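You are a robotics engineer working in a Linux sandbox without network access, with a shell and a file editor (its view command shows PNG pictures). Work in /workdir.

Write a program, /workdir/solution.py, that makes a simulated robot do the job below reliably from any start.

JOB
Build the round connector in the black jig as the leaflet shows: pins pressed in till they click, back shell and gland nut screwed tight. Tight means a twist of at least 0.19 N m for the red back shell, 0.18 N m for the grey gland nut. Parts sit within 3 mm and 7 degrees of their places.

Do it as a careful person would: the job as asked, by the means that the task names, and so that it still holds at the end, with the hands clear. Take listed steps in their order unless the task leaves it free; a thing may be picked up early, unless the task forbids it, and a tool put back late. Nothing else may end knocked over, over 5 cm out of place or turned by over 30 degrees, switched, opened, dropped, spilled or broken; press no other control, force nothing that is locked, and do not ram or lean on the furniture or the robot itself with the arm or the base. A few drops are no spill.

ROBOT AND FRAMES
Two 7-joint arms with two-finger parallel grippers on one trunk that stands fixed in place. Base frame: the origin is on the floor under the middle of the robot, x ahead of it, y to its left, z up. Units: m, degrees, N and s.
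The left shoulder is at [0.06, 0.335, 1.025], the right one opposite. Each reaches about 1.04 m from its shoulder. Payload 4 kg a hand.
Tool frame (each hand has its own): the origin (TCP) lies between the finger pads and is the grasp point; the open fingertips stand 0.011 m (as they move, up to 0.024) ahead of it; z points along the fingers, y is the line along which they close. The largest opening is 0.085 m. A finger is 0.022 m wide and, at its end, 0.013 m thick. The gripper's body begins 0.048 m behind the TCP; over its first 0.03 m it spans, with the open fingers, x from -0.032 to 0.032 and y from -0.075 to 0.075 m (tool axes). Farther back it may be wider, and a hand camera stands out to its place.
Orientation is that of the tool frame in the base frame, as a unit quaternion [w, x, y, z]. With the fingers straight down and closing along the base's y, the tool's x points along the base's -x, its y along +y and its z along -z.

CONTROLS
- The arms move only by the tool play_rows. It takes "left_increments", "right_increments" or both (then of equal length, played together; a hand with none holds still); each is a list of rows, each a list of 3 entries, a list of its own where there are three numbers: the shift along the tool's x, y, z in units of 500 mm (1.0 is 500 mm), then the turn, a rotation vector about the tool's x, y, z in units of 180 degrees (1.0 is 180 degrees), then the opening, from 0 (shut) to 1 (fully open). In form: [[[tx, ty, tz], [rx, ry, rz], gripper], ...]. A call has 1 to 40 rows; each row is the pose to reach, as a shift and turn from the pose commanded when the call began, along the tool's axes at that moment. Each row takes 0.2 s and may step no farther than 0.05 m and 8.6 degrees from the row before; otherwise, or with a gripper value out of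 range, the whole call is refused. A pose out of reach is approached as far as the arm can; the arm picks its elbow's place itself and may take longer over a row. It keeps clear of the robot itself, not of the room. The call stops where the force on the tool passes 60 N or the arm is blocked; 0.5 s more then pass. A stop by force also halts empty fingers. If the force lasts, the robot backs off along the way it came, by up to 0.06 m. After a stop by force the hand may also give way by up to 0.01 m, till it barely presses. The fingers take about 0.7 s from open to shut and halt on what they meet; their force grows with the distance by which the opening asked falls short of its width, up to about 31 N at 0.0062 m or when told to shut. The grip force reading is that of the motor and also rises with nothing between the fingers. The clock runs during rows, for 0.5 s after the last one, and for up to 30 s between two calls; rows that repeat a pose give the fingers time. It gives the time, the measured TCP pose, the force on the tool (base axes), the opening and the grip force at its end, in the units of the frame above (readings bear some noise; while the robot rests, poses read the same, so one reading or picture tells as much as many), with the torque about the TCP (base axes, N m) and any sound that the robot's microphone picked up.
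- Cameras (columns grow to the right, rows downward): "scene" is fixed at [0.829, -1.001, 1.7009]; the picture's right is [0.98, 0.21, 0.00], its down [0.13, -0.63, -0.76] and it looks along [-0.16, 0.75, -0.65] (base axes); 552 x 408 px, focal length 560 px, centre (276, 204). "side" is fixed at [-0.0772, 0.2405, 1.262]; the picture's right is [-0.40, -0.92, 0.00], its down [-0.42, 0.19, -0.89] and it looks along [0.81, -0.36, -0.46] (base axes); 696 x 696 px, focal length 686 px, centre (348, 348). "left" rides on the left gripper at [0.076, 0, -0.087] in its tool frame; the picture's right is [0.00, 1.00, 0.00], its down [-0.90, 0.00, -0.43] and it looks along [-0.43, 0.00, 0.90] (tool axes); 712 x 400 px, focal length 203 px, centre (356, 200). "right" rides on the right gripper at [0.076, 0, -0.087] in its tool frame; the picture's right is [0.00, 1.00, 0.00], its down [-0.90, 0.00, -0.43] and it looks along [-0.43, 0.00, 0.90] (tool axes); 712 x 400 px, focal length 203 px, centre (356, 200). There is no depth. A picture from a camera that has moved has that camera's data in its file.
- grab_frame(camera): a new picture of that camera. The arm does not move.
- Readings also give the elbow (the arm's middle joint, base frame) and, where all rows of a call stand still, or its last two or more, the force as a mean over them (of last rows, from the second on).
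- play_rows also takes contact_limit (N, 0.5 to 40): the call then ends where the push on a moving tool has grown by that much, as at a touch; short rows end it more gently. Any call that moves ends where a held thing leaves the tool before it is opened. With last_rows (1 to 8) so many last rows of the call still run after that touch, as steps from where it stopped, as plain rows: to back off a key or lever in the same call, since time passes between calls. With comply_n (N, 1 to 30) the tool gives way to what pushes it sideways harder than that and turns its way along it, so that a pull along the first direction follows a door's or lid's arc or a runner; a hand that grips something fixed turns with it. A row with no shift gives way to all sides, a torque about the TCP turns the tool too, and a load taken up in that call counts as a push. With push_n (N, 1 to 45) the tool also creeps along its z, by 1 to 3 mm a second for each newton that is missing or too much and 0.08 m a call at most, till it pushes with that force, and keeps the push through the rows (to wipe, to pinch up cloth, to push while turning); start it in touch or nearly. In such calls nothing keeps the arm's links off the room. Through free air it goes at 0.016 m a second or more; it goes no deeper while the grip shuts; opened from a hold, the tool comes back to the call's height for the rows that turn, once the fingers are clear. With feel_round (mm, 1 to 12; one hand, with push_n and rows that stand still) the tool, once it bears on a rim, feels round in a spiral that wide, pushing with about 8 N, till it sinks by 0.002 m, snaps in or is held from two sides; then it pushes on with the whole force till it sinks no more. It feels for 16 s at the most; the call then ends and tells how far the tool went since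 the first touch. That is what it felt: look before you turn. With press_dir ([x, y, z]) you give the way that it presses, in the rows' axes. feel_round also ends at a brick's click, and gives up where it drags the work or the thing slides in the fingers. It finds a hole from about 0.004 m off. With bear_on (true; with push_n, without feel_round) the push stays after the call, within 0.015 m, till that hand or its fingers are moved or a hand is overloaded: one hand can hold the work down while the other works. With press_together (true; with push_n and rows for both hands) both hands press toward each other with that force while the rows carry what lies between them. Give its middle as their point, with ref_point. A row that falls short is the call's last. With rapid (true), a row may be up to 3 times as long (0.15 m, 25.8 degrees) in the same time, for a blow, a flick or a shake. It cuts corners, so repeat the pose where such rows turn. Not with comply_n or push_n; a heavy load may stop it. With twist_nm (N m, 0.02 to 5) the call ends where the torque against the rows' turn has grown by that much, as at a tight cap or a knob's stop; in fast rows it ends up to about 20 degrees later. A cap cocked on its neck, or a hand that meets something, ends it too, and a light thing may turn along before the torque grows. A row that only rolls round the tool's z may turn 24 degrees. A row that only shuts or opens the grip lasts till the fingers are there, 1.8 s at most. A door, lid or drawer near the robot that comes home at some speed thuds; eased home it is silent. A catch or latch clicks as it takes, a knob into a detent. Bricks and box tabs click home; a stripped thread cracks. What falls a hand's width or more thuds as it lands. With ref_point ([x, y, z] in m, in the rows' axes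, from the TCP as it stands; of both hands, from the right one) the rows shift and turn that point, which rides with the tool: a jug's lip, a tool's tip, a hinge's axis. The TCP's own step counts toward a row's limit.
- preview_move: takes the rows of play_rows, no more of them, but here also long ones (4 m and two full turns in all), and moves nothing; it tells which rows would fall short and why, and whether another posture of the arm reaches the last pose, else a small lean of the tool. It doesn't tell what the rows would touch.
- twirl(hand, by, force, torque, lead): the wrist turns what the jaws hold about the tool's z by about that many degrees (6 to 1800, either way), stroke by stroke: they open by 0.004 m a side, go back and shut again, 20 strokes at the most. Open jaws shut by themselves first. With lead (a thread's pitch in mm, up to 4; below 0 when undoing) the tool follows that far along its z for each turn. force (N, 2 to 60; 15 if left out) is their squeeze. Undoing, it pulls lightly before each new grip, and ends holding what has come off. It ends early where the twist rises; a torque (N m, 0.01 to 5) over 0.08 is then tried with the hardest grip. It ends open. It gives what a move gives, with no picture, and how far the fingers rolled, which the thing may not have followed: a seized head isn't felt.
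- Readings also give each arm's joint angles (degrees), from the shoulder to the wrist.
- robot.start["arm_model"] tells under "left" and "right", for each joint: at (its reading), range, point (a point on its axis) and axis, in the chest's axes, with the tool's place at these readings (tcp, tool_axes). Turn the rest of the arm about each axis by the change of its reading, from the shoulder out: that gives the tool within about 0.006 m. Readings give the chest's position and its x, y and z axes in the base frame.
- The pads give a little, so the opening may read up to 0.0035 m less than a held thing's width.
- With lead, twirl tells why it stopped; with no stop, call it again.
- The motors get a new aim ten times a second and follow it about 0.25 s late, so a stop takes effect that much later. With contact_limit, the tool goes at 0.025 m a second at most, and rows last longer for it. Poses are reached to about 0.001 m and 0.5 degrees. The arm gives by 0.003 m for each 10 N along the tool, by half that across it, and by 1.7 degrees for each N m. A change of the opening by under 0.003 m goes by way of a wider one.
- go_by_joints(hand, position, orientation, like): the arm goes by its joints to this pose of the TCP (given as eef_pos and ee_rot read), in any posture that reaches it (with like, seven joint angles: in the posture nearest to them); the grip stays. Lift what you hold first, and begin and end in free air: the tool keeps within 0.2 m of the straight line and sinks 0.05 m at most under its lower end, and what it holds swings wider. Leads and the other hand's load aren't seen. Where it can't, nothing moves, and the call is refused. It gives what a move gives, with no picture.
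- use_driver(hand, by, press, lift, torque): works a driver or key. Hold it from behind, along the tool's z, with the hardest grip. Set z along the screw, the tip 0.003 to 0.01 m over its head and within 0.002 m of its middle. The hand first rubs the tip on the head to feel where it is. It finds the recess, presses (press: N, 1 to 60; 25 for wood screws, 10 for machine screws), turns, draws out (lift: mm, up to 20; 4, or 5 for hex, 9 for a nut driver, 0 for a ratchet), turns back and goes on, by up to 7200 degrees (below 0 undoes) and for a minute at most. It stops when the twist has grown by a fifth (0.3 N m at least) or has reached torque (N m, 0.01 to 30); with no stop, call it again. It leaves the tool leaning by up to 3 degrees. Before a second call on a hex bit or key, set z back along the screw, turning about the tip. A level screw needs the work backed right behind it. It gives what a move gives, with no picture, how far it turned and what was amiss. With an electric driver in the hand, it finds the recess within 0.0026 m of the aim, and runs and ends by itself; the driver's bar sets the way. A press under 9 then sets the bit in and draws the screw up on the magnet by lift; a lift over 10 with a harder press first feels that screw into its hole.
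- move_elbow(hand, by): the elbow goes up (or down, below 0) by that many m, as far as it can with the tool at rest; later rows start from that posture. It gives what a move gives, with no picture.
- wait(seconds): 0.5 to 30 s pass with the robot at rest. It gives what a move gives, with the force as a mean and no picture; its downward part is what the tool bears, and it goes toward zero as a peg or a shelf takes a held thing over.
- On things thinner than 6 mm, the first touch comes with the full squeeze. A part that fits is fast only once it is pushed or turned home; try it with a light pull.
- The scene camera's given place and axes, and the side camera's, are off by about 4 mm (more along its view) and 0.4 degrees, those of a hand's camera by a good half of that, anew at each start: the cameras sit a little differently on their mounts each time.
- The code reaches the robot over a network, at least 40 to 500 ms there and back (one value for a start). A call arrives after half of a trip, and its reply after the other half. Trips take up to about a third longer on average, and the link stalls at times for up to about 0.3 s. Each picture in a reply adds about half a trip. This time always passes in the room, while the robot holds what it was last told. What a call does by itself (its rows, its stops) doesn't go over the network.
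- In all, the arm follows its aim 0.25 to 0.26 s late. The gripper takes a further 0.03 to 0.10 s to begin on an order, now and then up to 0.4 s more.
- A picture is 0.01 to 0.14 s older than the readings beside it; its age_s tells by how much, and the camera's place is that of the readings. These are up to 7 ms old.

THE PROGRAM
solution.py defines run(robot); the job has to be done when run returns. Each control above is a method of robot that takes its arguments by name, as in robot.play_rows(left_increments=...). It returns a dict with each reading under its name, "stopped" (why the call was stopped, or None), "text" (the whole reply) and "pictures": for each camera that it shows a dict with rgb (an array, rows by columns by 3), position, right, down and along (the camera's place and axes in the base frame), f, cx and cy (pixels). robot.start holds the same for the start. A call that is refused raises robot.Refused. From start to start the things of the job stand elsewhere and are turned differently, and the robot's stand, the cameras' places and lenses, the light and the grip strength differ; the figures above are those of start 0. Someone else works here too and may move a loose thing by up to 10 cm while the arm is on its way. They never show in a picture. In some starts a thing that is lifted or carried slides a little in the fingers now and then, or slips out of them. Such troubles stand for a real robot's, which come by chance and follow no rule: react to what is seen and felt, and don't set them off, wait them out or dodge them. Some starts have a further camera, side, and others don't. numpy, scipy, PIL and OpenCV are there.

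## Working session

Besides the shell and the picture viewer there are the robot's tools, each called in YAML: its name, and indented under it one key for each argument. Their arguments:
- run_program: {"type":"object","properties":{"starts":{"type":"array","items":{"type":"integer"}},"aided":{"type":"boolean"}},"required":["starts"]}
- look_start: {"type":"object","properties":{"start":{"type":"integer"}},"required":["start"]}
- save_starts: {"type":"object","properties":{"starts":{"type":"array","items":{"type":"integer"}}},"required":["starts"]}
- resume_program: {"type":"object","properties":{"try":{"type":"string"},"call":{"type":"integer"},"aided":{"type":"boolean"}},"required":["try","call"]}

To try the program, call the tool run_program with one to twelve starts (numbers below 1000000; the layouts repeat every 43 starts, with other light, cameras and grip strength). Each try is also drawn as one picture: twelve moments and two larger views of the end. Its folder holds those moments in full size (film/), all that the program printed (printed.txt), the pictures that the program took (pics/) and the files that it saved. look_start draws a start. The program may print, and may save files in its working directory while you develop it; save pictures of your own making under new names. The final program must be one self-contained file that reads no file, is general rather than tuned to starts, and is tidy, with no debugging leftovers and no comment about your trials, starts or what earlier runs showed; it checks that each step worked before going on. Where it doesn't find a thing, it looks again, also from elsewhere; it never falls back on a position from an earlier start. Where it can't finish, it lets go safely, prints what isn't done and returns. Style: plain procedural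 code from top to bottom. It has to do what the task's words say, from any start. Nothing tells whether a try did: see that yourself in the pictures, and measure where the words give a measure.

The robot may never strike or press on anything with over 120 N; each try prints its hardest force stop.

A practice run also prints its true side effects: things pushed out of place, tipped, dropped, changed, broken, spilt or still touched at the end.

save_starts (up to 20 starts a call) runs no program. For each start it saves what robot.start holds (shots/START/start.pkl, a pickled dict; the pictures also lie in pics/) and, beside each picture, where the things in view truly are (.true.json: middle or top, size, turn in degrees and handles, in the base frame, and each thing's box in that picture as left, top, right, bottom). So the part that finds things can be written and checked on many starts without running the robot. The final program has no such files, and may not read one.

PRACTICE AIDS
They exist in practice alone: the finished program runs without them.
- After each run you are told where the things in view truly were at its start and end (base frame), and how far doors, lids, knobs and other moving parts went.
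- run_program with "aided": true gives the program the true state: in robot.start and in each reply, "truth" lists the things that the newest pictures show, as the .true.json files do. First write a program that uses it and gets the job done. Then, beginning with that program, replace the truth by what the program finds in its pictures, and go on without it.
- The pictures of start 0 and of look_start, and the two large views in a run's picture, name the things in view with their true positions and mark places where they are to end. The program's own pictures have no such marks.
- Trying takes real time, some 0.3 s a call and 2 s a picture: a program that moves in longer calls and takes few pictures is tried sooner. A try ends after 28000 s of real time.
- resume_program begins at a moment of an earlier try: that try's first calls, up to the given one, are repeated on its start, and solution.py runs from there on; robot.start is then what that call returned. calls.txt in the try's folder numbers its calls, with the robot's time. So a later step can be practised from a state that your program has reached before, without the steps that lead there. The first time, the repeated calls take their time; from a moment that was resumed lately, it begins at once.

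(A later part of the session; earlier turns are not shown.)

```bash
cd /workdir && cut -c1-220 runs/039_start2156/printed.txt | tail -70
```

```text
[19 69s]        ERR [-0.3 -0.6 -0.2] tilt 0 dyaw -0.0
[19 69s] choose shell right (458.7 5.4 788.8 y150.0 t180.0) False
[26 78s] picked shell [-0.11  0.27 48.84] axis [-0.01 -0.47]
[27 78s] held shell q 0.71 [-0.26  0.26 49.02] axis [-0.63 -0.51] w 0.0503
[27 78s]        ERR [-0.2 -0.2 -0.2] tilt 0 dyaw -0.2
[29 90s] held shell q 0.68 [-0.31  0.27 49.14] axis [-0.74 -0.51] w 0.0503
[29 90s]        ERR [ 0.1 -0.4 -0.4] tilt 1 dyaw 0.1
[35 98s] play_rows {'stopped': 'TOUCH z792.6'} [0.5, 0.8, -0.3] w 0.0503
[35 98s] set_in shell [ 0.69 -0.76 -0.29]
[39 101s] seated shell q 0.77 off [-0.18 -0.47  0.25] ERR [0.4 0.3 0. ] tilt 0 dyaw 0.1
[39 101s] checkpoint insert
[39 101s] choose insert right (568.8 -98.8 777.6 y-45.0 t180.0) False
[41 104s] look_for insert True (569.3 -97.7 739.8 y-55.2 t0.0) q 0.86
[41 104s]        ERR [-0.2  0.3 -0.2] tilt 0 dyaw -0.2
[41 104s] choose insert right (569.3 -97.7 777.6 y-105.0 t180.0) False
[43 108s] look_for insert True (569.1 -97.7 739.8 y-55.6 t0.0) q 0.84
[43 108s]        ERR [-0.4  0.3 -0.2] tilt 0 dyaw -0.6
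[43 108s] choose insert right (569.1 -97.7 777.6 y-105.0 t180.0) False
[49 117s] picked insert [ 0.   -0.07 38.34] axis [-0.14  0.18]
[50 117s] held insert q 0.72 [ 0.02 -0.17 38.2 ] axis [0.43 0.19] w 0.0444
[50 117s]        ERR [-0.2 -0.3  0.5] tilt 0 dyaw -1.0
[52 124s] held insert q 0.76 [-0.02 -0.26 38.08] axis [0.7  0.22] w 0.0444
[52 124s]        ERR [0.6 0.4 0.5] tilt 1 dyaw -1.0
[56 129s] play_rows {'stopped': 'TOUCH z808.3'} [0.3, -1.2, -0.2] w 0.0444
[56 129s] set_in insert [0.51 0.83 0.46]
[61 135s] play_rows {'stopped': 'TOUCH z819.8'} [0.2, 0.4, 0.7] w 0.0003
[61 135s] touch insert proud 0.4
[62 137s] play_rows {'push': "{'push_n': 8} z819.8"} [-2.7, -2.1, 8.5] w 0.0003
[65 139s] seated insert q 0.85 off [-0.1   0.09  0.15] ERR [-0.4 -0.3 -0.1] tilt 0 dyaw -0.9
[65 139s] checkpoint earth
[65 139s] choose earth right (361.3 193.7 822.2 y-75.0 t180.0) False
[68 145s] look_for earth True (362.2 191.0 743.8 y138.0 t0.0) q 0.68
[68 145s]        ERR [ 0.2 -1.  -0.2] tilt 0 dyaw 0.0
[68 145s] rack (362.2 191.0 739.8 y138.0 t0.0) [{'centre': [0.362, 0.192, 0.765], 'yaw': -42.0, 'tilt': 0, 'foot_top_z': [0.74, 0.79]}]
[68 145s] choose earth right (362.2 191.0 822.2 y-75.0 t180.0) False
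[77 156s] picked earth [ 0.24  0.16 77.44] axis [ 0.02 -0.16]
[78 156s] held earth q 0.65 [ 0.89  0.14 77.56] axis [-0.19 -0.17] w 0.0108
[78 156s]        ERR [-0.1 -0.7 -1. ] tilt 0 dyaw 0.0
[78 156s] options 0.2010431595110494
[80 166s] FORCED DROP earth (634.1 52.0 743.4 y73.2 t14.0) h 4 jig 67
Trying again: forced drop
[84 171s] MISHAP {'earth': [{'centre': [0.623, 0.021, 0.745], 'yaw': 124.0, 'tilt': 88, 'foot_top_z': [0.736, 0.754]}]}
[84 171s] checkpoint mishap
[95 192s] fallen earth (650.0 40.9 743.8 y-143.3 t87.2) q 0.88 colour 0.97 ERR [0.6 0.2 0.4] tilt 88 dyaw -0.0
[95 192s] examined [628.39  46.86 834.86] 0.0
[111 242s] fallen earth (649.8 41.3 743.7 y-142.8 t87.2) q 0.81 colour 0.94 ERR [0.6 0.4 0.3] tilt 88 dyaw 0.0
[111 242s] examined [620.22  18.84 746.55] 0.0
[127 294s] fallen earth (649.6 41.1 743.9 y-142.9 t87.3) q 0.82 colour 0.92 ERR [0.3 0.2 0.4] tilt 88 dyaw 0.0
[127 294s] examined [618.55  17.34 746.82] 0.0
[143 348s] fallen earth (650.0 41.3 743.9 y-142.9 t87.2) q 0.83 colour 0.94 ERR [0.7 0.4 0.6] tilt 88 dyaw 0.0
[143 348s] examined [643.    35.77 744.87] 0.0
[152 387s] calibrated left (572.6 77.7 739.8 y-44.9 t0.0) [ 0.1   1.63  0.19 -1.19 -2.75  3.03] 0.84
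[169 433s] fallen earth (649.6 40.9 743.4 y-142.9 t86.9) q 0.79 colour 0.93 ERR [0.3 0.1 0.2] tilt 88 dyaw 0.0
[169 433s] examined [628.27  24.1  748.3 ] 0.0
Trying again: the earth is nowhere to be seen
[179 472s] MISHAP {'earth': [{'centre': [0.623, 0.021, 0.745], 'yaw': 124.0, 'tilt': 88, 'foot_top_z': [0.736, 0.754]}]}
[179 472s] checkpoint mishap
[189 502s] fallen earth (649.8 40.8 743.6 y-143.1 t87.2) q 0.87 colour 0.95 ERR [ 0.4 -0.   0.2] tilt 88 dyaw -0.0
[189 502s] examined [628.39  46.86 834.86] 0.0
[205 550s] fallen earth (649.7 41.3 743.9 y-142.9 t87.3) q 0.83 colour 0.93 ERR [0.5 0.4 0.5] tilt 88 dyaw -0.0
[205 550s] examined [620.11  18.77 746.6 ] 0.0
[221 600s] fallen earth (649.8 41.5 743.9 y-142.9 t87.2) q 0.81 colour 0.93 ERR [0.5 0.6 0.5] tilt 88 dyaw 0.0
[221 600s] examined [618.31  17.1  747.15] 0.0
[247 688s] fallen earth (649.8 41.3 743.8 y-143.0 t87.3) q 0.84 colour 0.94 ERR [0.5 0.5 0.4] tilt 88 dyaw 0.0
[247 688s] examined [629.68  24.87 749.29] 0.0
Stopped: the earth is nowhere to be seen
Not fitted: earth, brass 1, brass 2
[257 726s] MISHAP {'earth': [{'centre': [0.623, 0.021, 0.745], 'yaw': 124.0, 'tilt': 88, 'foot_top_z': [0.736, 0.754]}]}
[257 726s] checkpoint mishap
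============================================================================================================================================================================================================================
```

```bash
cd /workdir && cat src/g_hand.py src/i_job.py
```

```text
# ---------------------------------------------------------------- picking up

# The width where the fingers grip, and the height of the fingertips above the foot.
GRIPS = {"shell": (.050, .028), "insert": (.045, .016), "earth": (.011, .054), "brass": (.010, .051),
         "spacer": (.045, .0025), "back": (.059, .025), "seal": (.022, .014), "ring": (.030, .0025),
         "nut": (.041, .006)}
# What a part goes on, and how far its foot ends above that thing's foot.
SEATS = {"shell": ("jig", .004), "insert": ("shell", .026), "earth": ("insert", -.020), "brass": ("insert", -.017),
         "spacer": ("insert", .026), "back": ("shell", .026), "seal": ("back", .064), "ring": ("seal", .012),
         "nut": ("ring", -.010)}
# How far above its seat a part can first touch, and where a thread begins.
ENTRY = {"shell": .022, "insert": .012, "earth": .046, "brass": .043, "spacer": .020, "back": .046,
         "seal": .012, "ring": .010, "nut": .022}
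THREAD = {"back": .0063, "nut": .0045}
PRESSED = ("insert", "earth", "brass", "seal", "ring")
PIN_HOLES = {"earth": 0, "brass 1": 1, "brass 2": 2, "brass 3": 3, "brass 4": 4}
PITCH = {"back": 2.0, "nut": 1.5}  # mm
TWIST = 0.32  # N m, well over the least that counts as tight
SPARE = 0.014  # of the opening over a part's width


def seat_of(name):
    """Where a part is to end, by the measured poses of what is built."""
    base, height = SEATS[kind_of(name)]
    below = S["things"][base] if base == "jig" or base in S["built"] else seat_of(base)
    hole = HOLES[PIN_HOLES[name]] if name in PIN_HOLES else 0
    return upright(below[:3, 3], heading(below)) @ frame(hole + height * UP)


def outward(pin):
    """The direction from the connector's middle to this pin's hole."""
    return heading(seat_of(pin)) + bearing(HOLES[PIN_HOLES[pin]])


def grasp_pose(kind, part, yaw, lean):
    """The tool's pose for a standing part; a leaning finger takes it with its lowest corner."""
    width, low = GRIPS[kind]
    T = tool_pose((0, 0, 0), yaw, lean)
    corner = carry(part, low * UP) + along(yaw) * 0.011 * (1 - lean / 55)
    return shifted(T, corner - carry(T, np.array([-0.011, 0, fingertip(width)])))


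def trouble_at(hand, T, rise, width, skip):
    """How awkward it is to come down to T from that high above it; more so where that was tried before."""
    cost = max(strain(hand, T), strain(hand, shifted(T, rise * UP)))
    for share in (0.85, 0.7, 0.55, 0.4, 0.2) if abs(leaning(T)) > 20 else ():
        cost += 0.3 * ramp(abs(wrist_roll(hand, T)), 70, 130)
        on_the_way = within_reach(hand, tool_pose(T[:3, 3], heading(T), share * leaning(T)))
        if cost < np.inf and strain(hand, on_the_way) > 1.5:
            cost = np.inf
    if cost < np.inf:
        gap = min(room(hand_balls(hand, shifted(T, k * rise * UP), width), skip) for k in (0, 1))
        cost += 2 * ramp(gap, 0.022, 0.004) ** 2 + 2000 * max(0, 0.004 - gap)
        cost += 2 * sum(apart(T, tried) < 0.015 and T[:3, 0] @ tried[:3, 0] > 0.96 for tried in S["tried"])
    return cost


def roll_between(hand, A, B):
    return abs(wrist_roll(hand, A) - wrist_roll(hand, B)) / 360


def best_place(hand, name, held, start):
    """The cost and the tool's pose of the best way to seat a part that is held like this."""
    kind = kind_of(name)
    seat, back = seat_of(name), np.linalg.inv(held)
    skip = set(S["built"]) | {name, "jig"}
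    options = [(np.inf, None)]
    for yaw in range(0, 360, PERIOD.get(kind, 15)):
        T = seat @ upright((0, 0, 0), yaw) @ back
        cost = trouble_at(hand, T, ENTRY[kind] + 0.005, GRIPS[kind][0] + SPARE, skip)
        if name in RACKED:
            cost += abs(wrap(heading(T) - outward(name), 180)) / 180
        options.append((cost + roll_between(hand, start, T), T))
    return min(options, key=lambda option: option[0])


def lowest_corner(T, width):
    return carry(T, box_corners((-0.011, 0.011), [0], [fingertip(width)]))[:, 2].min()


def headroom(name, T):
    """How far the tool has to rise from T for its fingers to clear this part."""
    return heights(kind_of(name), S["things"][name])[1] - lowest_corner(T, GRIPS[kind_of(name)][0])


def ready_height(name):
    """How far above its grasp the hand takes the last look at a standing part."""
    kind = kind_of(name)
    return 0.055 if name in RACKED else height_of(kind) - GRIPS[kind][1] + 0.025


def on_bench(name, pose):
    """Whether a part at this pose reaches down to the bench."""
    return heights(kind_of(name), pose)[0] < S["bench"] + 0.0045 and apart(pose, S["things"]["jig"]) > 0.02


def touching(name):
    """This part and the things that it lies on or in."""
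    pose = S["things"][name]
    if on_bench(name, pose) or name in RACKED and pose[2, 3] < S["bench"] + 0.01:
        return [name]
    balls = part_balls(name, pose)
    return [name] + [thing for thing in S["built"] + ["jig", "rack"] if room(balls, set(S["things"]) - {thing}) < 0.002]


def grasps(hand, name, part, leans):
    """The ways to take a standing part, cheapest first."""
    kind, skip = kind_of(name), touching(name)
    options = []
    for lean in leans:
        for yaw in range(0, 360, 15 if lean < 25 else 5):
            T = grasp_pose(kind, part, yaw, lean)
            cost = trouble_at(hand, T, ready_height(name), GRIPS[kind][0] + SPARE, skip)
            if cost < np.inf and not (kind == "insert" and abs(wrap(yaw - heading(part), 180)) < 45):
                options.append((cost + lean / 25 + roll_between(hand, tool(hand), T), T))
    return sorted(options, key=lambda option: option[0])


def direct_grasp(name, part):
    """The cost and the pose of the best grasp from which the building hand can seat this part."""
    hand, kind = S["builder"], kind_of(name)
    best = (np.inf, None)
    for cost, T in grasps(hand, name, part, (0, 8, 16) if name in RACKED else (0,)):
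        if cost < best[0]:
            cost += best_place(hand, name, np.linalg.inv(T) @ part, T)[0]
            best = min(best, (cost, T), key=lambda option: option[0])
    return best


def choose_grasp(name, at_work=None):
    """Hand and pose for taking a part, and whether it has to be brought nearer first. A hand at work comes first."""
    part = S["things"][name]
    cost, T = direct_grasp(name, part)
    options = [(cost, S["builder"], T, False)]
    if (cost > 3.0 or at_work == other(S["builder"])) and name in LOOSE:
        for hand in HANDS:
            options += [(3.0 + cost + (hand != S["builder"]), hand, T, True)
                        for cost, T in grasps(hand, name, part, range(0, 61, 10))[:1]]
    cost, hand, T, fetch = min(options, key=lambda option: option[0] - 3 * (option[1] == at_work))
    if cost == np.inf:
        raise Trouble("the %s is out of reach" % name)
    return hand, T, fetch


def lower(hand, T, limit):
    """Go to T slowly, and stop at a touch. Tells whether something was touched."""
    return bool(glide(hand, [T], stride=0.005, contact_limit=limit))


def rise(hand, height, stride=0.02):
    glide(hand, [shifted(tool(hand), height * UP)], stride=stride, rest=1)


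def gripping():
    held = S["held"]
    return bool(held) and S["now"][held["hand"] + "_width"] > held["width"] - 0.004


def check_grip():
    if not gripping():
        raise Trouble("the %s slipped out of the fingers" % S["held"]["name"])


def clear_above(hand, name, T):
    """T raised until the fingers are over this part and the hand has room all round."""
    lifts = headroom(name, T) + np.arange(0.006, 0.07, 0.004)
    free = [room(hand_balls(hand, shifted(T, lift * UP), S["opening"][hand]), [name]) for lift in lifts]
    return shifted(T, lifts[np.minimum(free, 0.007).argmax()] * UP)


def reach_for(hand, name, T, opening):
    """Lower the fingers, that far open, to a part that has just been measured."""
    S["opening"][hand] = min(opening, FULL_OPENING)
    above = clear_above(hand, name, T)
    glide(hand, [shifted(above, max(0, tool(hand)[2, 3] - above[2, 3]) * UP), above], stride=0.025, rest=1)
    settle(hand, above, 0.001)
    if lower(hand, T, 5) and tool(hand)[2, 3] - T[2, 3] > 0.002:
        raise Trouble("the fingers met something beside the %s" % name)
    settle(hand, T, 0.0005)


def grip(hand, name, width):
    """Shut the fingers on a part and lift it."""
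    part = S["things"][name]
    S["handled"].append(name)
    found = set_opening(hand, 0)
    if not 0.8 * width - 0.002 < found < 1.1 * width + 0.002:
        raise Trouble("the fingers missed the %s" % name)
    back = np.linalg.inv(tool(hand))
    pads = carry(back @ part, UP * carry(np.linalg.inv(part) @ tool(hand), (fingertip(width) - 0.005) * UP)[2])
    pivot = frame(pads * (1, 0, 1), back[:3, :3] @ part[:3, :3] @ turn("z", heading(np.linalg.inv(part) @ tool(hand))))
    S["held"] = {"name": name, "hand": hand, "width": found, "pivot": pivot, "home": part,
                 "pose": shifted(back @ part, (0, -pads[1], 0)), "spread": GRIPPED if tilt_of(part) < 0.5 else LOOSELY}
    rise(hand, 0.055 if name in RACKED and tilt_of(part) < 20 else 0.02)


GRIPPED = (0.0007, 0.0003, 0.0005, 0.3, 0.7, 1.0)
LOOSELY = (0.0012, 0.0004, 0.0012, 1.0, 3.0, 2.0)
SLID = (0.0008, 0.0004, 0.006, 0.6, 2.5, 2.0)


def in_hand(view):
    """The held part's pose by this view. It may have slid down between the fingers and tipped a little."""
    held = S["held"]
    kind = kind_of(held["name"])
    guess, pivot = view["tool"] @ held["pose"], view["tool"] @ held["pivot"]
    spin = np.r_[np.ones(5), 1.0 if kind in PERIOD else 0.001]
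    pose, quality = fit(kind, guess, [view], held["spread"] * spin, pivot, reaches=(2.5, 2, 1.5))
    tipped = [pivot @ frame(R=turn("y", tip)) @ np.linalg.inv(pivot) @ guess for tip in (-4, -2, 0, 2, 4)]
    for start in scan(kind, tipped, np.outer(np.arange(-0.012, 0.0061, 0.0005), pivot[:3, 2]), [view])[:2]:
        slid, better = fit(kind, guess, [view], SLID * spin, pivot, start=start, reaches=(2.5, 2, 1.5))
        if better > quality + 0.1 and abs(offset(guess, slid)[0][2]) > 0.0015:
            pose, quality = slid, better
    return pose, quality


def look_at_held():
    held = S["held"]
    check_grip()
    view = snap(held["hand"])
    pose, quality = in_hand(view)
    held["pose"] = np.linalg.inv(view["tool"]) @ pose
    return quality


def let_go(hand, clear):
    """Open the fingers and draw them up by that much."""
    held, S["held"] = S["held"], None
    S["things"][held["name"]] = tool(hand) @ held["pose"]
    set_opening(hand, held["width"] + SPARE)
    rise(hand, clear)


def resting(kind, R):
    """The pose of a part that is turned like this and rests on a level top, its middle over the origin."""
    pose = frame(-R @ UP * height_of(kind) / 2, R)
    return shifted(pose, -heights(kind, pose)[0] * UP)


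def awkwardness(name, place, onward):
    """How much dearer than the best of the onward holds it is to take a part again that is laid at this place."""
    least, best = 8.0, min(hold["cost"] for hold in onward)
    for hold in sorted(onward, key=lambda hold: hold["cost"]):
        T, extra = place @ hold["poses"][0], hold["cost"] - best
        if extra < least:
            least = min(least, extra + trouble_at(S["builder"], T, 0.04, hold["opening"], [name]))
    return least


def free_spots(hand, name, rest, onward):
    """The tool's poses for laying the held part on the bench like rest: good ones, unlike each other.

    The part is to be in easy reach there; onward may list the holds by which it is to be taken next.
    """
    kind, back, width = kind_of(name), rest @ np.linalg.inv(S["held"]["pose"]), S["held"]["width"]
    X = floor_plan(S["outline"][0][:2, 3], (0.5, 0.5), 0.025)["points"].reshape(-1, 3) + S["bench"] * UP
    gap = np.minimum(gaps(X + 0.005 * UP, (name,)), inside_bench(X) - 0.04) - max(width, height_of(kind)) / 2
    arm = X + (WRIST + 0.05) * UP - shoulder(S["builder"])
    lying = np.sin(np.radians(tilt_of(rest)))
    costs = (4 * ramp(gap, 0.07 + 0.05 * lying, 0.0) ** 2
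             + 40 * np.maximum(0, np.abs(np.linalg.norm(arm, axis=1) - 0.53) - 0.13)
             + np.linalg.norm(X - S["things"]["jig"][:3, 3], axis=1) + np.linalg.norm(X - tool(hand)[:3, 3], axis=1))
    options, least = [], 20.0
    for k in np.argsort(costs):
        if gap[k] > 0.006 and costs[k] < min(least + 1.5, 13.5):
            for place in (upright(X[k], yaw) for yaw in range(0, 360, 20)):
                T = place @ back
                cost = costs[k] + trouble_at(hand, T, 0.04, width + SPARE, (name,)) + roll_between(hand, tool(hand), T)
                if not onward:
                    cost += 1.5 * ((place @ rest)[:3, 2] @ along(bearing(arm[k]))) ** 2
                else:
                    cost += awkwardness(name, place, onward) if cost < least + 1 else np.inf
                options, least = options + [(cost, T)], min(least, cost)
    chosen = []
    for cost, T in sorted(options, key=lambda option: option[0]):
        if cost < least + 5 and len(chosen) < 12 and not any(close_to(T, known, 0.08, 30) for known in chosen):
            chosen.append(T)
    return chosen


def lay(hand, T, height):
    """Carry the held part to that height above this pose of the tool, and let it down until it bears."""
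    name, place = S["held"]["name"], T @ S["held"]["pose"]
    travel(hand, shifted(T, height * UP))
    check_grip()
    lower(hand, shifted(T, -0.012 * UP), 3)
    let_go(hand, height_of(kind_of(name)) + 0.01)
    S["things"][name] = place


def set_down(hand, name, rest, onward=()):
    """Lay the held part on a free spot of the bench."""
    for T in free_spots(hand, name, rest, onward):
        height = 0.012 + max(0, S["bench"] - lowest_corner(T, S["held"]["width"]))
        if reachable(hand, shifted(T, height * UP)):
            S["tried"].append(T)
            return lay(hand, T, height)
    raise Trouble("there is no free spot for the %s" % name)

# ---------------------------------------------------------------- the job

ORDER = ("shell", "insert", *RACKED, "spacer", "back", "seal", "ring", "nut")
SEATED = (0.0007, 0.0007, 0.0005, 0.5, 0.5, 2.0)


def approach(name, sought):
    """Bring a hand over a standing part, looking and choosing afresh until it is right. None if the part is gone."""
    hand = None
    for attempt in range(5):
        hand, T, fetch = choose_grasp(name, hand)
        ready = shifted(T, ready_height(name) * UP)
        if attempt and hand == S["busy"] and close_to(tool(hand), ready, 0.03, 50 if attempt > 1 else 20):
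            return hand, T, fetch
        use(hand)
        S["opening"][hand] = max(GRIPS[kind_of(name)][0] + SPARE, 0.05)
        travel(hand, ready)
        view = snap(hand)
        seen = look_for(name, view)
        notice_moves(view)
        if seen and name in RACKED and name not in S["handled"]:
            follow_rack(name)
        if not (seen or sought):
            return None
    raise Trouble("no steady sight of the %s" % name)


def take(name):
    """Get the part into the building hand, from wherever it is."""
    sought = False
    for _ in range(6):
        if stands(name):
            grasp = approach(name, sought)
            sought = not grasp
        elif tilt_of(S["things"][name]) < 12:
            hand, T, fetch = choose_grasp(name)
            use(hand)
            S["opening"][hand] = GRIPS[kind_of(name)][0] + SPARE
            travel(hand, shifted(T, ready_height(name) * UP))
            grasp = hand, T, name not in RACKED
        elif name in RACKED and pick_fallen_pin(name):
            return
        else:
            turn_over(name)
            grasp = None
        if not grasp:
            search(name)
            continue
        hand, T, fetch = grasp
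        reach_for(hand, name, T, GRIPS[kind_of(name)][0] + SPARE)
        grip(hand, name, GRIPS[kind_of(name)][0])
        look_at_held()
        if not fetch:
            return
        set_down(hand, name, np.eye(4))
        S["things"][name] = upright(np.r_[S["things"][name][:2, 3], S["bench"]], heading(S["things"][name]))
    raise Trouble("the %s could not be taken" % name)


def line_up(hand, name):
    """Carry the held part to just above its seat. Returns the tool's pose with the part seated."""
    above = (ENTRY[kind_of(name)] + 0.0025) * UP
    for attempt in range(3):
        T = best_place(hand, name, S["held"]["pose"], tool(hand))[1]
        if T is None:
            raise Trouble("the %s cannot be turned to its seat" % name)
        if attempt == 2 or attempt and close_to(tool(hand), shifted(T, above + 0.012 * UP), 0.02, 8):
            break
        travel(hand, shifted(T, above + 0.012 * UP))
        look_at_held()
    glide(hand, [shifted(T, above + 0.004 * UP)], stride=0.01, rest=1)
    settle(hand, shifted(T, above + 0.004 * UP), 0.0005, S["held"]["pose"][:3, 3])
    return T


def push_down(hand, **options):
    stay(hand, 6, press_dir=(-UP @ tool(hand)[:3, :3]).tolist(), **options)


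def sink(hand, T, beyond):
    """Let the held part down to T or that far beyond, pushing lightly past whatever it only grazes."""
    for _ in range(3):
        lower(hand, shifted(T, -beyond * UP), 5)
        caught = tool(hand)[2, 3]
        if caught > T[2, 3] + 0.0015:
            push_down(hand, push_n=8)
        check_grip()
        if not T[2, 3] + 0.0015 < tool(hand)[2, 3] < caught - 0.002:
            return


def set_in(hand, name):
    """Lower the held part into its seat, feeling for the opening if it catches on a rim."""
    kind = kind_of(name)
    for attempt in range(3):
        T = line_up(hand, name)
        short = THREAD.get(kind, 0)
        if name in RACKED:
            short = seat_of(name)[2, 3] + height_of(kind) + 0.002 - lowest_corner(T, S["held"]["width"])
        T = shifted(T, short * UP)
        sink(hand, T, 0 if name in RACKED else 0.006)
        if tool(hand)[2, 3] > T[2, 3] + 0.005:
            push_down(hand, push_n=10, feel_round=4 + attempt)
            check_grip()
        if tool(hand)[2, 3] < T[2, 3] + 0.005 and apart(tool(hand), T) < 0.007:
            return
        rise(hand, T[2, 3] - short + ENTRY[kind] + 0.012 - tool(hand)[2, 3])
    raise Trouble("the %s does not go into its seat" % name)


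def press_home(hand, name):
    """Press a part down with the fingertips until it is at its height; a pin is to click."""
    for force in (8, 16, 25):
        T = touch_top(hand, name, 0.018)
        stay(hand, 5, push_n=force)
        proud = tool(hand)[2, 3] - T[2, 3]
        rise(hand, 0.018 - proud)
        if abs(proud) < 0.002 and (name not in RACKED or "snap" in S["heard"] or force == 25):
            return
        if proud < -0.003:
            break
    raise Trouble("the %s does not press home" % name)


def screw_down(hand, name):
    """Turn a part that stands on its thread until it holds the twist."""
    for _ in range(5):
        reply = ask("twirl", hand=hand, by=1440, lead=PITCH[name], torque=TWIST)
        S["opening"][hand] = min(reply[hand + "_width"], FULL_OPENING)
        if "torque asked" in (reply["stopped"] or "") and float(reply["fingers rolled"]) < 20:
            return
    raise Trouble("the %s does not come tight" % name)


def check_seated(hand, name):
    """Look at a part in its seat, if need be from several sides, and keep its measured pose."""
    kind, seat = kind_of(name), seat_of(name)
    spread = SEATED[:5] + (SEATED[5] if kind in PERIOD else 0.01,)
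    for attempt in range(2):
        views = look_round(hand, carry(seat, height_of(kind) * UP)) if attempt else [snap(hand)]
        pose, quality = fit(kind, seat, views, spread, covers=covers(name, seat), reaches=(3, 2, 1.5, 1.5))
        if (quality > 0.35 and abs(pose[2, 3] - seat[2, 3]) < 0.002 and colour_share(name, pose, views) > 0.35
                and top_up(name, pose, views)):
            S["things"][name] = upright(np.r_[pose[:2, 3], seat[2, 3]], heading(pose))
            return
    raise Trouble("the %s does not sit right" % name)


def build(name):
    """Bring a part into its seat, make it fast and check it."""
    hand, kind = S["builder"], kind_of(name)
    if not in_seat(name):
        take(name)
        S["heard"] = ""
        set_in(hand, name)
        if name not in THREAD:
            top = (tool(hand) @ S["held"]["pose"])[2, 3] + height_of(kind)
            let_go(hand, top - lowest_corner(tool(hand), 0) + 0.004)
    else:
        use(hand)
        T = direct_grasp(name, S["things"][name])[1]
        if T is None:
            raise Trouble("the %s is out of reach" % name)
        S["opening"][hand] = GRIPS[kind][0] + SPARE
        travel(hand, shifted(T, ready_height(name) * UP))
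        if name in THREAD:
            reach_for(hand, name, T, GRIPS[kind][0] + SPARE)
    S["held"], S["things"][name] = None, seat_of(name)
    if kind in PRESSED:
        press_home(hand, name)
    if name in THREAD:
        screw_down(hand, name)
    if name not in RACKED:
        S["opening"][hand] = max(GRIPS[kind][0] + SPARE, 0.05)
        rise(hand, headroom(name, tool(hand)) + 0.025)
        check_seated(hand, name)


def build_with_care(name):
    """Build a part in. After a mishap find it again and start over."""
    S["tried"], missed = [], 0
    for attempt in range(10):
        try:
            if attempt:
                search(name)
            build(name)
            S["built"].append(name)
            return
        except Trouble as trouble:
            missed += isinstance(trouble, Lost)
            if missed == 2:
                raise
            print("Trying again:", trouble)
            make_safe()
    raise Trouble("the %s could not be fitted" % name)


def choose_builder():
    def cost(hand):
        seat = S["things"]["jig"][:3, 3]
        spans = [np.linalg.norm(p + WRIST * UP - shoulder(hand)) for p in (seat + 0.06 * UP, seat + 0.18 * UP)]
        spans += [np.linalg.norm(S["things"][name][:3, 3] + (WRIST + 0.1) * UP - shoulder(hand)) for name in RACKED]
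        loose = [np.linalg.norm(S["things"][name][:3, 3] + (WRIST + 0.05) * UP - shoulder(hand)) for name in LOOSE]
        beyond = np.maximum(0, np.abs(np.array(spans + loose) - 0.5) - 0.19)
        return beyond @ ([400] * 2 + [40] * 5 + [10] * 7) + 0.1 * spans[0]
    return min(HANDS, key=cost)


def begin(robot):
    S.update(robot=robot, now=robot.start, things={}, built=[], handled=[], calibrated=[], tried=[],
             held=None, busy=None, heard="", opening={hand: FULL_OPENING for hand in HANDS},
             offsets={hand: [] for hand in HANDS}, mount={hand: np.zeros(6) for hand in HANDS})
    views = [make_view(camera, picture, robot.start) for camera, picture in robot.start["pictures"].items()]
    S["bench"] = bench_height(views)
    for attempt in range(3):
        survey(views)
        hand = S["builder"] = choose_builder()
        close = calibrate(hand)
        if hand in S["calibrated"]:
            return survey(views + close)
        del S["things"]["jig"]
        views += [look_from(hand, S["outline"][0][:3, 3], side * (60 + 30 * attempt), 0.3) for side in (-1, 1)]
    raise Trouble("the jig was not found")


def run(robot):
    try:
        begin(robot)
        for name in ORDER:
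            build_with_care(name)
        print("The connector is built.")
    except (Trouble, ArithmeticError, LookupError, TypeError, ValueError, cv2.error) as trouble:
        print("Stopped:", trouble)
        print("Not fitted:", ", ".join(name for name in ORDER if name not in S["built"]))
    try:
        if S["busy"]:
            make_safe()
            park(S["busy"])
    except Trouble as trouble:
        print("The hand could not be parked:", trouble)
```

```bash
cd /workdir && cat off.py t18.py; ls runs/039_start2156 | head -30; cat chaos_tab.py
```

```text
import pickle,glob,time,sys
for f in sorted(glob.glob('/workdir/src/[a-i]_*.py')): exec(compile(open(f).read(),f,'exec'))
np.set_printoptions(precision=2,suppress=True,linewidth=200)
def reset():
    S.update(offsets={h:[] for h in HANDS},mount={h:np.zeros(6) for h in HANDS},bench=0.74)
def pk(n,run='006_start4',cam='right'):
    d=pickle.load(open(f'/workdir/runs/{run}/{n}.pkl','rb')); return make_view(cam,d['pic'],d['r'])
def ps(T): return f"({T[0,3]*1e3:.2f} {T[1,3]*1e3:.2f} {T[2,3]*1e3:.2f} yaw {heading(T):.1f} tilt {tilt_of(T):.1f})"
def draw(view,kind,pose,covers=(),size=400,dots=True,pad=0.65):
    rows=outline(kind,pose,view,covers); uv=project(view,carry(pose,rows[:,:3]))
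    al=project(view,carry(pose,np.vstack([EDGES[kind][:,:3],[[0,0,0]]])))
    c=(al.min(0)+al.max(0))/2; h=(al.max(0)-al.min(0)).max()*pad; z=size/2/h
    im=cv2.warpAffine(view['rgb'][:,:,::-1].astype(np.uint8).copy(),np.array([[z,0,size/2-z*c[0]],[0,z,size/2-z*c[1]]]),(size,size),flags=cv2.INTER_CUBIC)
    if dots:
        for p in (uv-c)*z+size/2: cv2.circle(im,(int(p[0]*8),int(p[1]*8)),8,(255,0,255),-1,cv2.LINE_AA,3)
    return im
def sheet(ims,n=5,out='/workdir/tmp/a.png'):
    ims=list(ims)
    while len(ims)%n: ims.append(ims[0]*0)
    cv2.imwrite(out,np.vstack([np.hstack(ims[i:i+n]) for i in range(0,len(ims),n)]))
def lv(run,n):
    d=pickle.load(open(glob.glob(f'/workdir/runs/{run:03d}_*/v{n:04d}.pkl')[0] if isinstance(run,int) else glob.glob(f'/workdir/runs/{run}/v{n:04d}.pkl')[0],'rb'))
    S.clear(); S.update(d['S']); v=d['view']; v['rgb']=v['rgb'].astype(np.float32); v['clear']=v['clear'].astype(np.float32); v['truth']=d['truth']; return v
def crop(view,uv,h,size=400):
    z=size/2/h
    return cv2.warpAffine(view['rgb'][:,:,::-1].astype(np.uint8).copy(),np.array([[z,0,size/2-z*uv[0]],[0,z,size/2-z*uv[1]]]),(size,size),flags=cv2.INTER_CUBIC)
def side(view,pose,half=0.016,z0=-0.008,z1=0.075,res=0.0001,gain=1.0):
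    eye=carry(np.linalg.inv(pose),camera_pose(view)[:3,3]); u=along(bearing(eye)+90)
    a,z=np.meshgrid(np.arange(-half,half,res),np.arange(z1,z0,-res))
    im=cv2.remap(view['rgb'],*np.moveaxis(project(view,carry(pose,a[...,None]*u+z[...,None]*UP)).astype(np.float32),-1,0),cv2.INTER_CUBIC)
    im=np.clip(im*gain,0,255)[:,:,::-1].astype(np.uint8).copy()
    for k in range(int(np.ceil(z0*200)),int(z1*200)+1):
        y=int((z1-k/200)/res); cv2.line(im,(0,y),(25,y),(0,255,255),1); cv2.putText(im,str(k*5),(27,y+4),0,0.4,(0,255,255))
    for k in range(-15,16,5):
        x=int((k/1e3+half)/res); cv2.line(im,(x,0),(x,15),(0,255,255),1)
    return im
from off import *
S.update(pickle.load(open('runs/037_start2158/state_0250_mishap.pkl','rb')))
name='brass 1'; part=S['things'][name]
for k,p in S['things'].items(): print(k,ps(p))
print(touching(name), S['builder'])
for what,holds in (('end',end_holds(name)),('drag',drags(name)),('shove',shoves(name))):
    rows=[]
    for hd in holds:
        for hand in HANDS:
            T=hd['poses'][0]
            st=max(strain(hand,T),strain(hand,shifted(T,.04*UP)))
            b=hand_balls(hand,T,hd['opening']); g=gaps(b[:,:3],touching(name))-b[:,3]
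            who=min((k for k in S['things'] if k!=name),key=lambda k:room(b,set(S['things'])-{k}))
            rows.append((hd['cost']+max(trouble_at(hand,P,.04,hd['opening'],touching(name)) for P in hd['poses']),hand,round(hd['cost'],1),round(heading(T)),round(leaning(T)),round(st,1),round(g.min()*1e3,1),int(g.argmin()),who))
    print(what,len(holds))
    for r in sorted(rows)[:6]: print('  ',r)
calls.txt
film
film.png
pics
printed.txt
solution.py
state_0015_shell.pkl
state_0039_insert.pkl
state_0065_earth.pkl
state_0084_mishap.pkl
state_0179_mishap.pkl
state_0257_mishap.pkl
v0003.pkl
v0005.pkl
v0007.pkl
v0009.pkl
v0011.pkl
v0017.pkl
v0019.pkl
v0027.pkl
v0029.pkl
v0039.pkl
v0041.pkl
v0043.pkl
v0050.pkl
v0052.pkl
v0065.pkl
v0068.pkl
v0078.pkl
v0089.pkl
import random
_travel = travel
DROP = {}
def travel(hand, goal, **k):
    h = S["held"]
    if h and DROP.pop(h["name"], 0):
        name = h["name"]; options = []
        for _ in range(150):
            B = S["things"]["jig"]; side = RNG.choice([1, -1])
            T = tool_pose((0, 0, 0), heading(B) + RNG.choice([90, -90]) + RNG.uniform(-12, 12), RNG.choice([14, -14]))
            Q = T @ h["pose"]; way = np.sign(Q[:3, 2] @ B[:3, 1])
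            T = shifted(T, carry(B, np.array([side * RNG.uniform(0.055, 0.062), -way * RNG.uniform(0.016, 0.03), 0.004])) - Q[:3, 3])
            options.append((trouble_at(hand, T, 0.06, h["width"] + 0.010, (name, "jig")) + 3 * RNG.random() + 500 * max(0, 0.001 - room(hand_balls(hand, T, h["width"] + 0.006), (name,))), T))
        c, T = min(options, key=lambda o: o[0])
        log("options", c)
        if c < 9:
            _travel(hand, shifted(T, 0.06 * UP)); lower(hand, T, 3)
            P = tool(hand) @ h["pose"]; D["drop"] = P
            log("FORCED DROP", name, ps(P), "h %.0f jig %.0f" % ((P[2, 3] - S["bench"]) * 1e3, apart(P, S["things"]["jig"]) * 1e3))
            set_opening(hand, h["width"] + 0.010); stay(hand, 4); rise(hand, 0.06); set_opening(hand, 0)
            raise Trouble("forced drop")
    _travel(hand, goal, **k)
def ran(r, name):
    if "drop" in D: log("FOUND ran %.0f" % (apart(D.pop("drop"), S["things"][name]) * 1e3), "edge %.0f" % (inside_bench(S["things"][name][:3, 3]) * 1e3))
spy("search", ran)
_run = run
def run(robot):
    global RNG, ORDER
    RNG = random.Random(str(robot.start["left_eef_pos"]))
    for name in list(RACKED)[:3]: DROP[name] = 1
    ORDER = ORDER[:5]
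    try: _run(robot)
    except Exception: traceback.print_exc(file=__import__('sys').stdout)
    pad()
```

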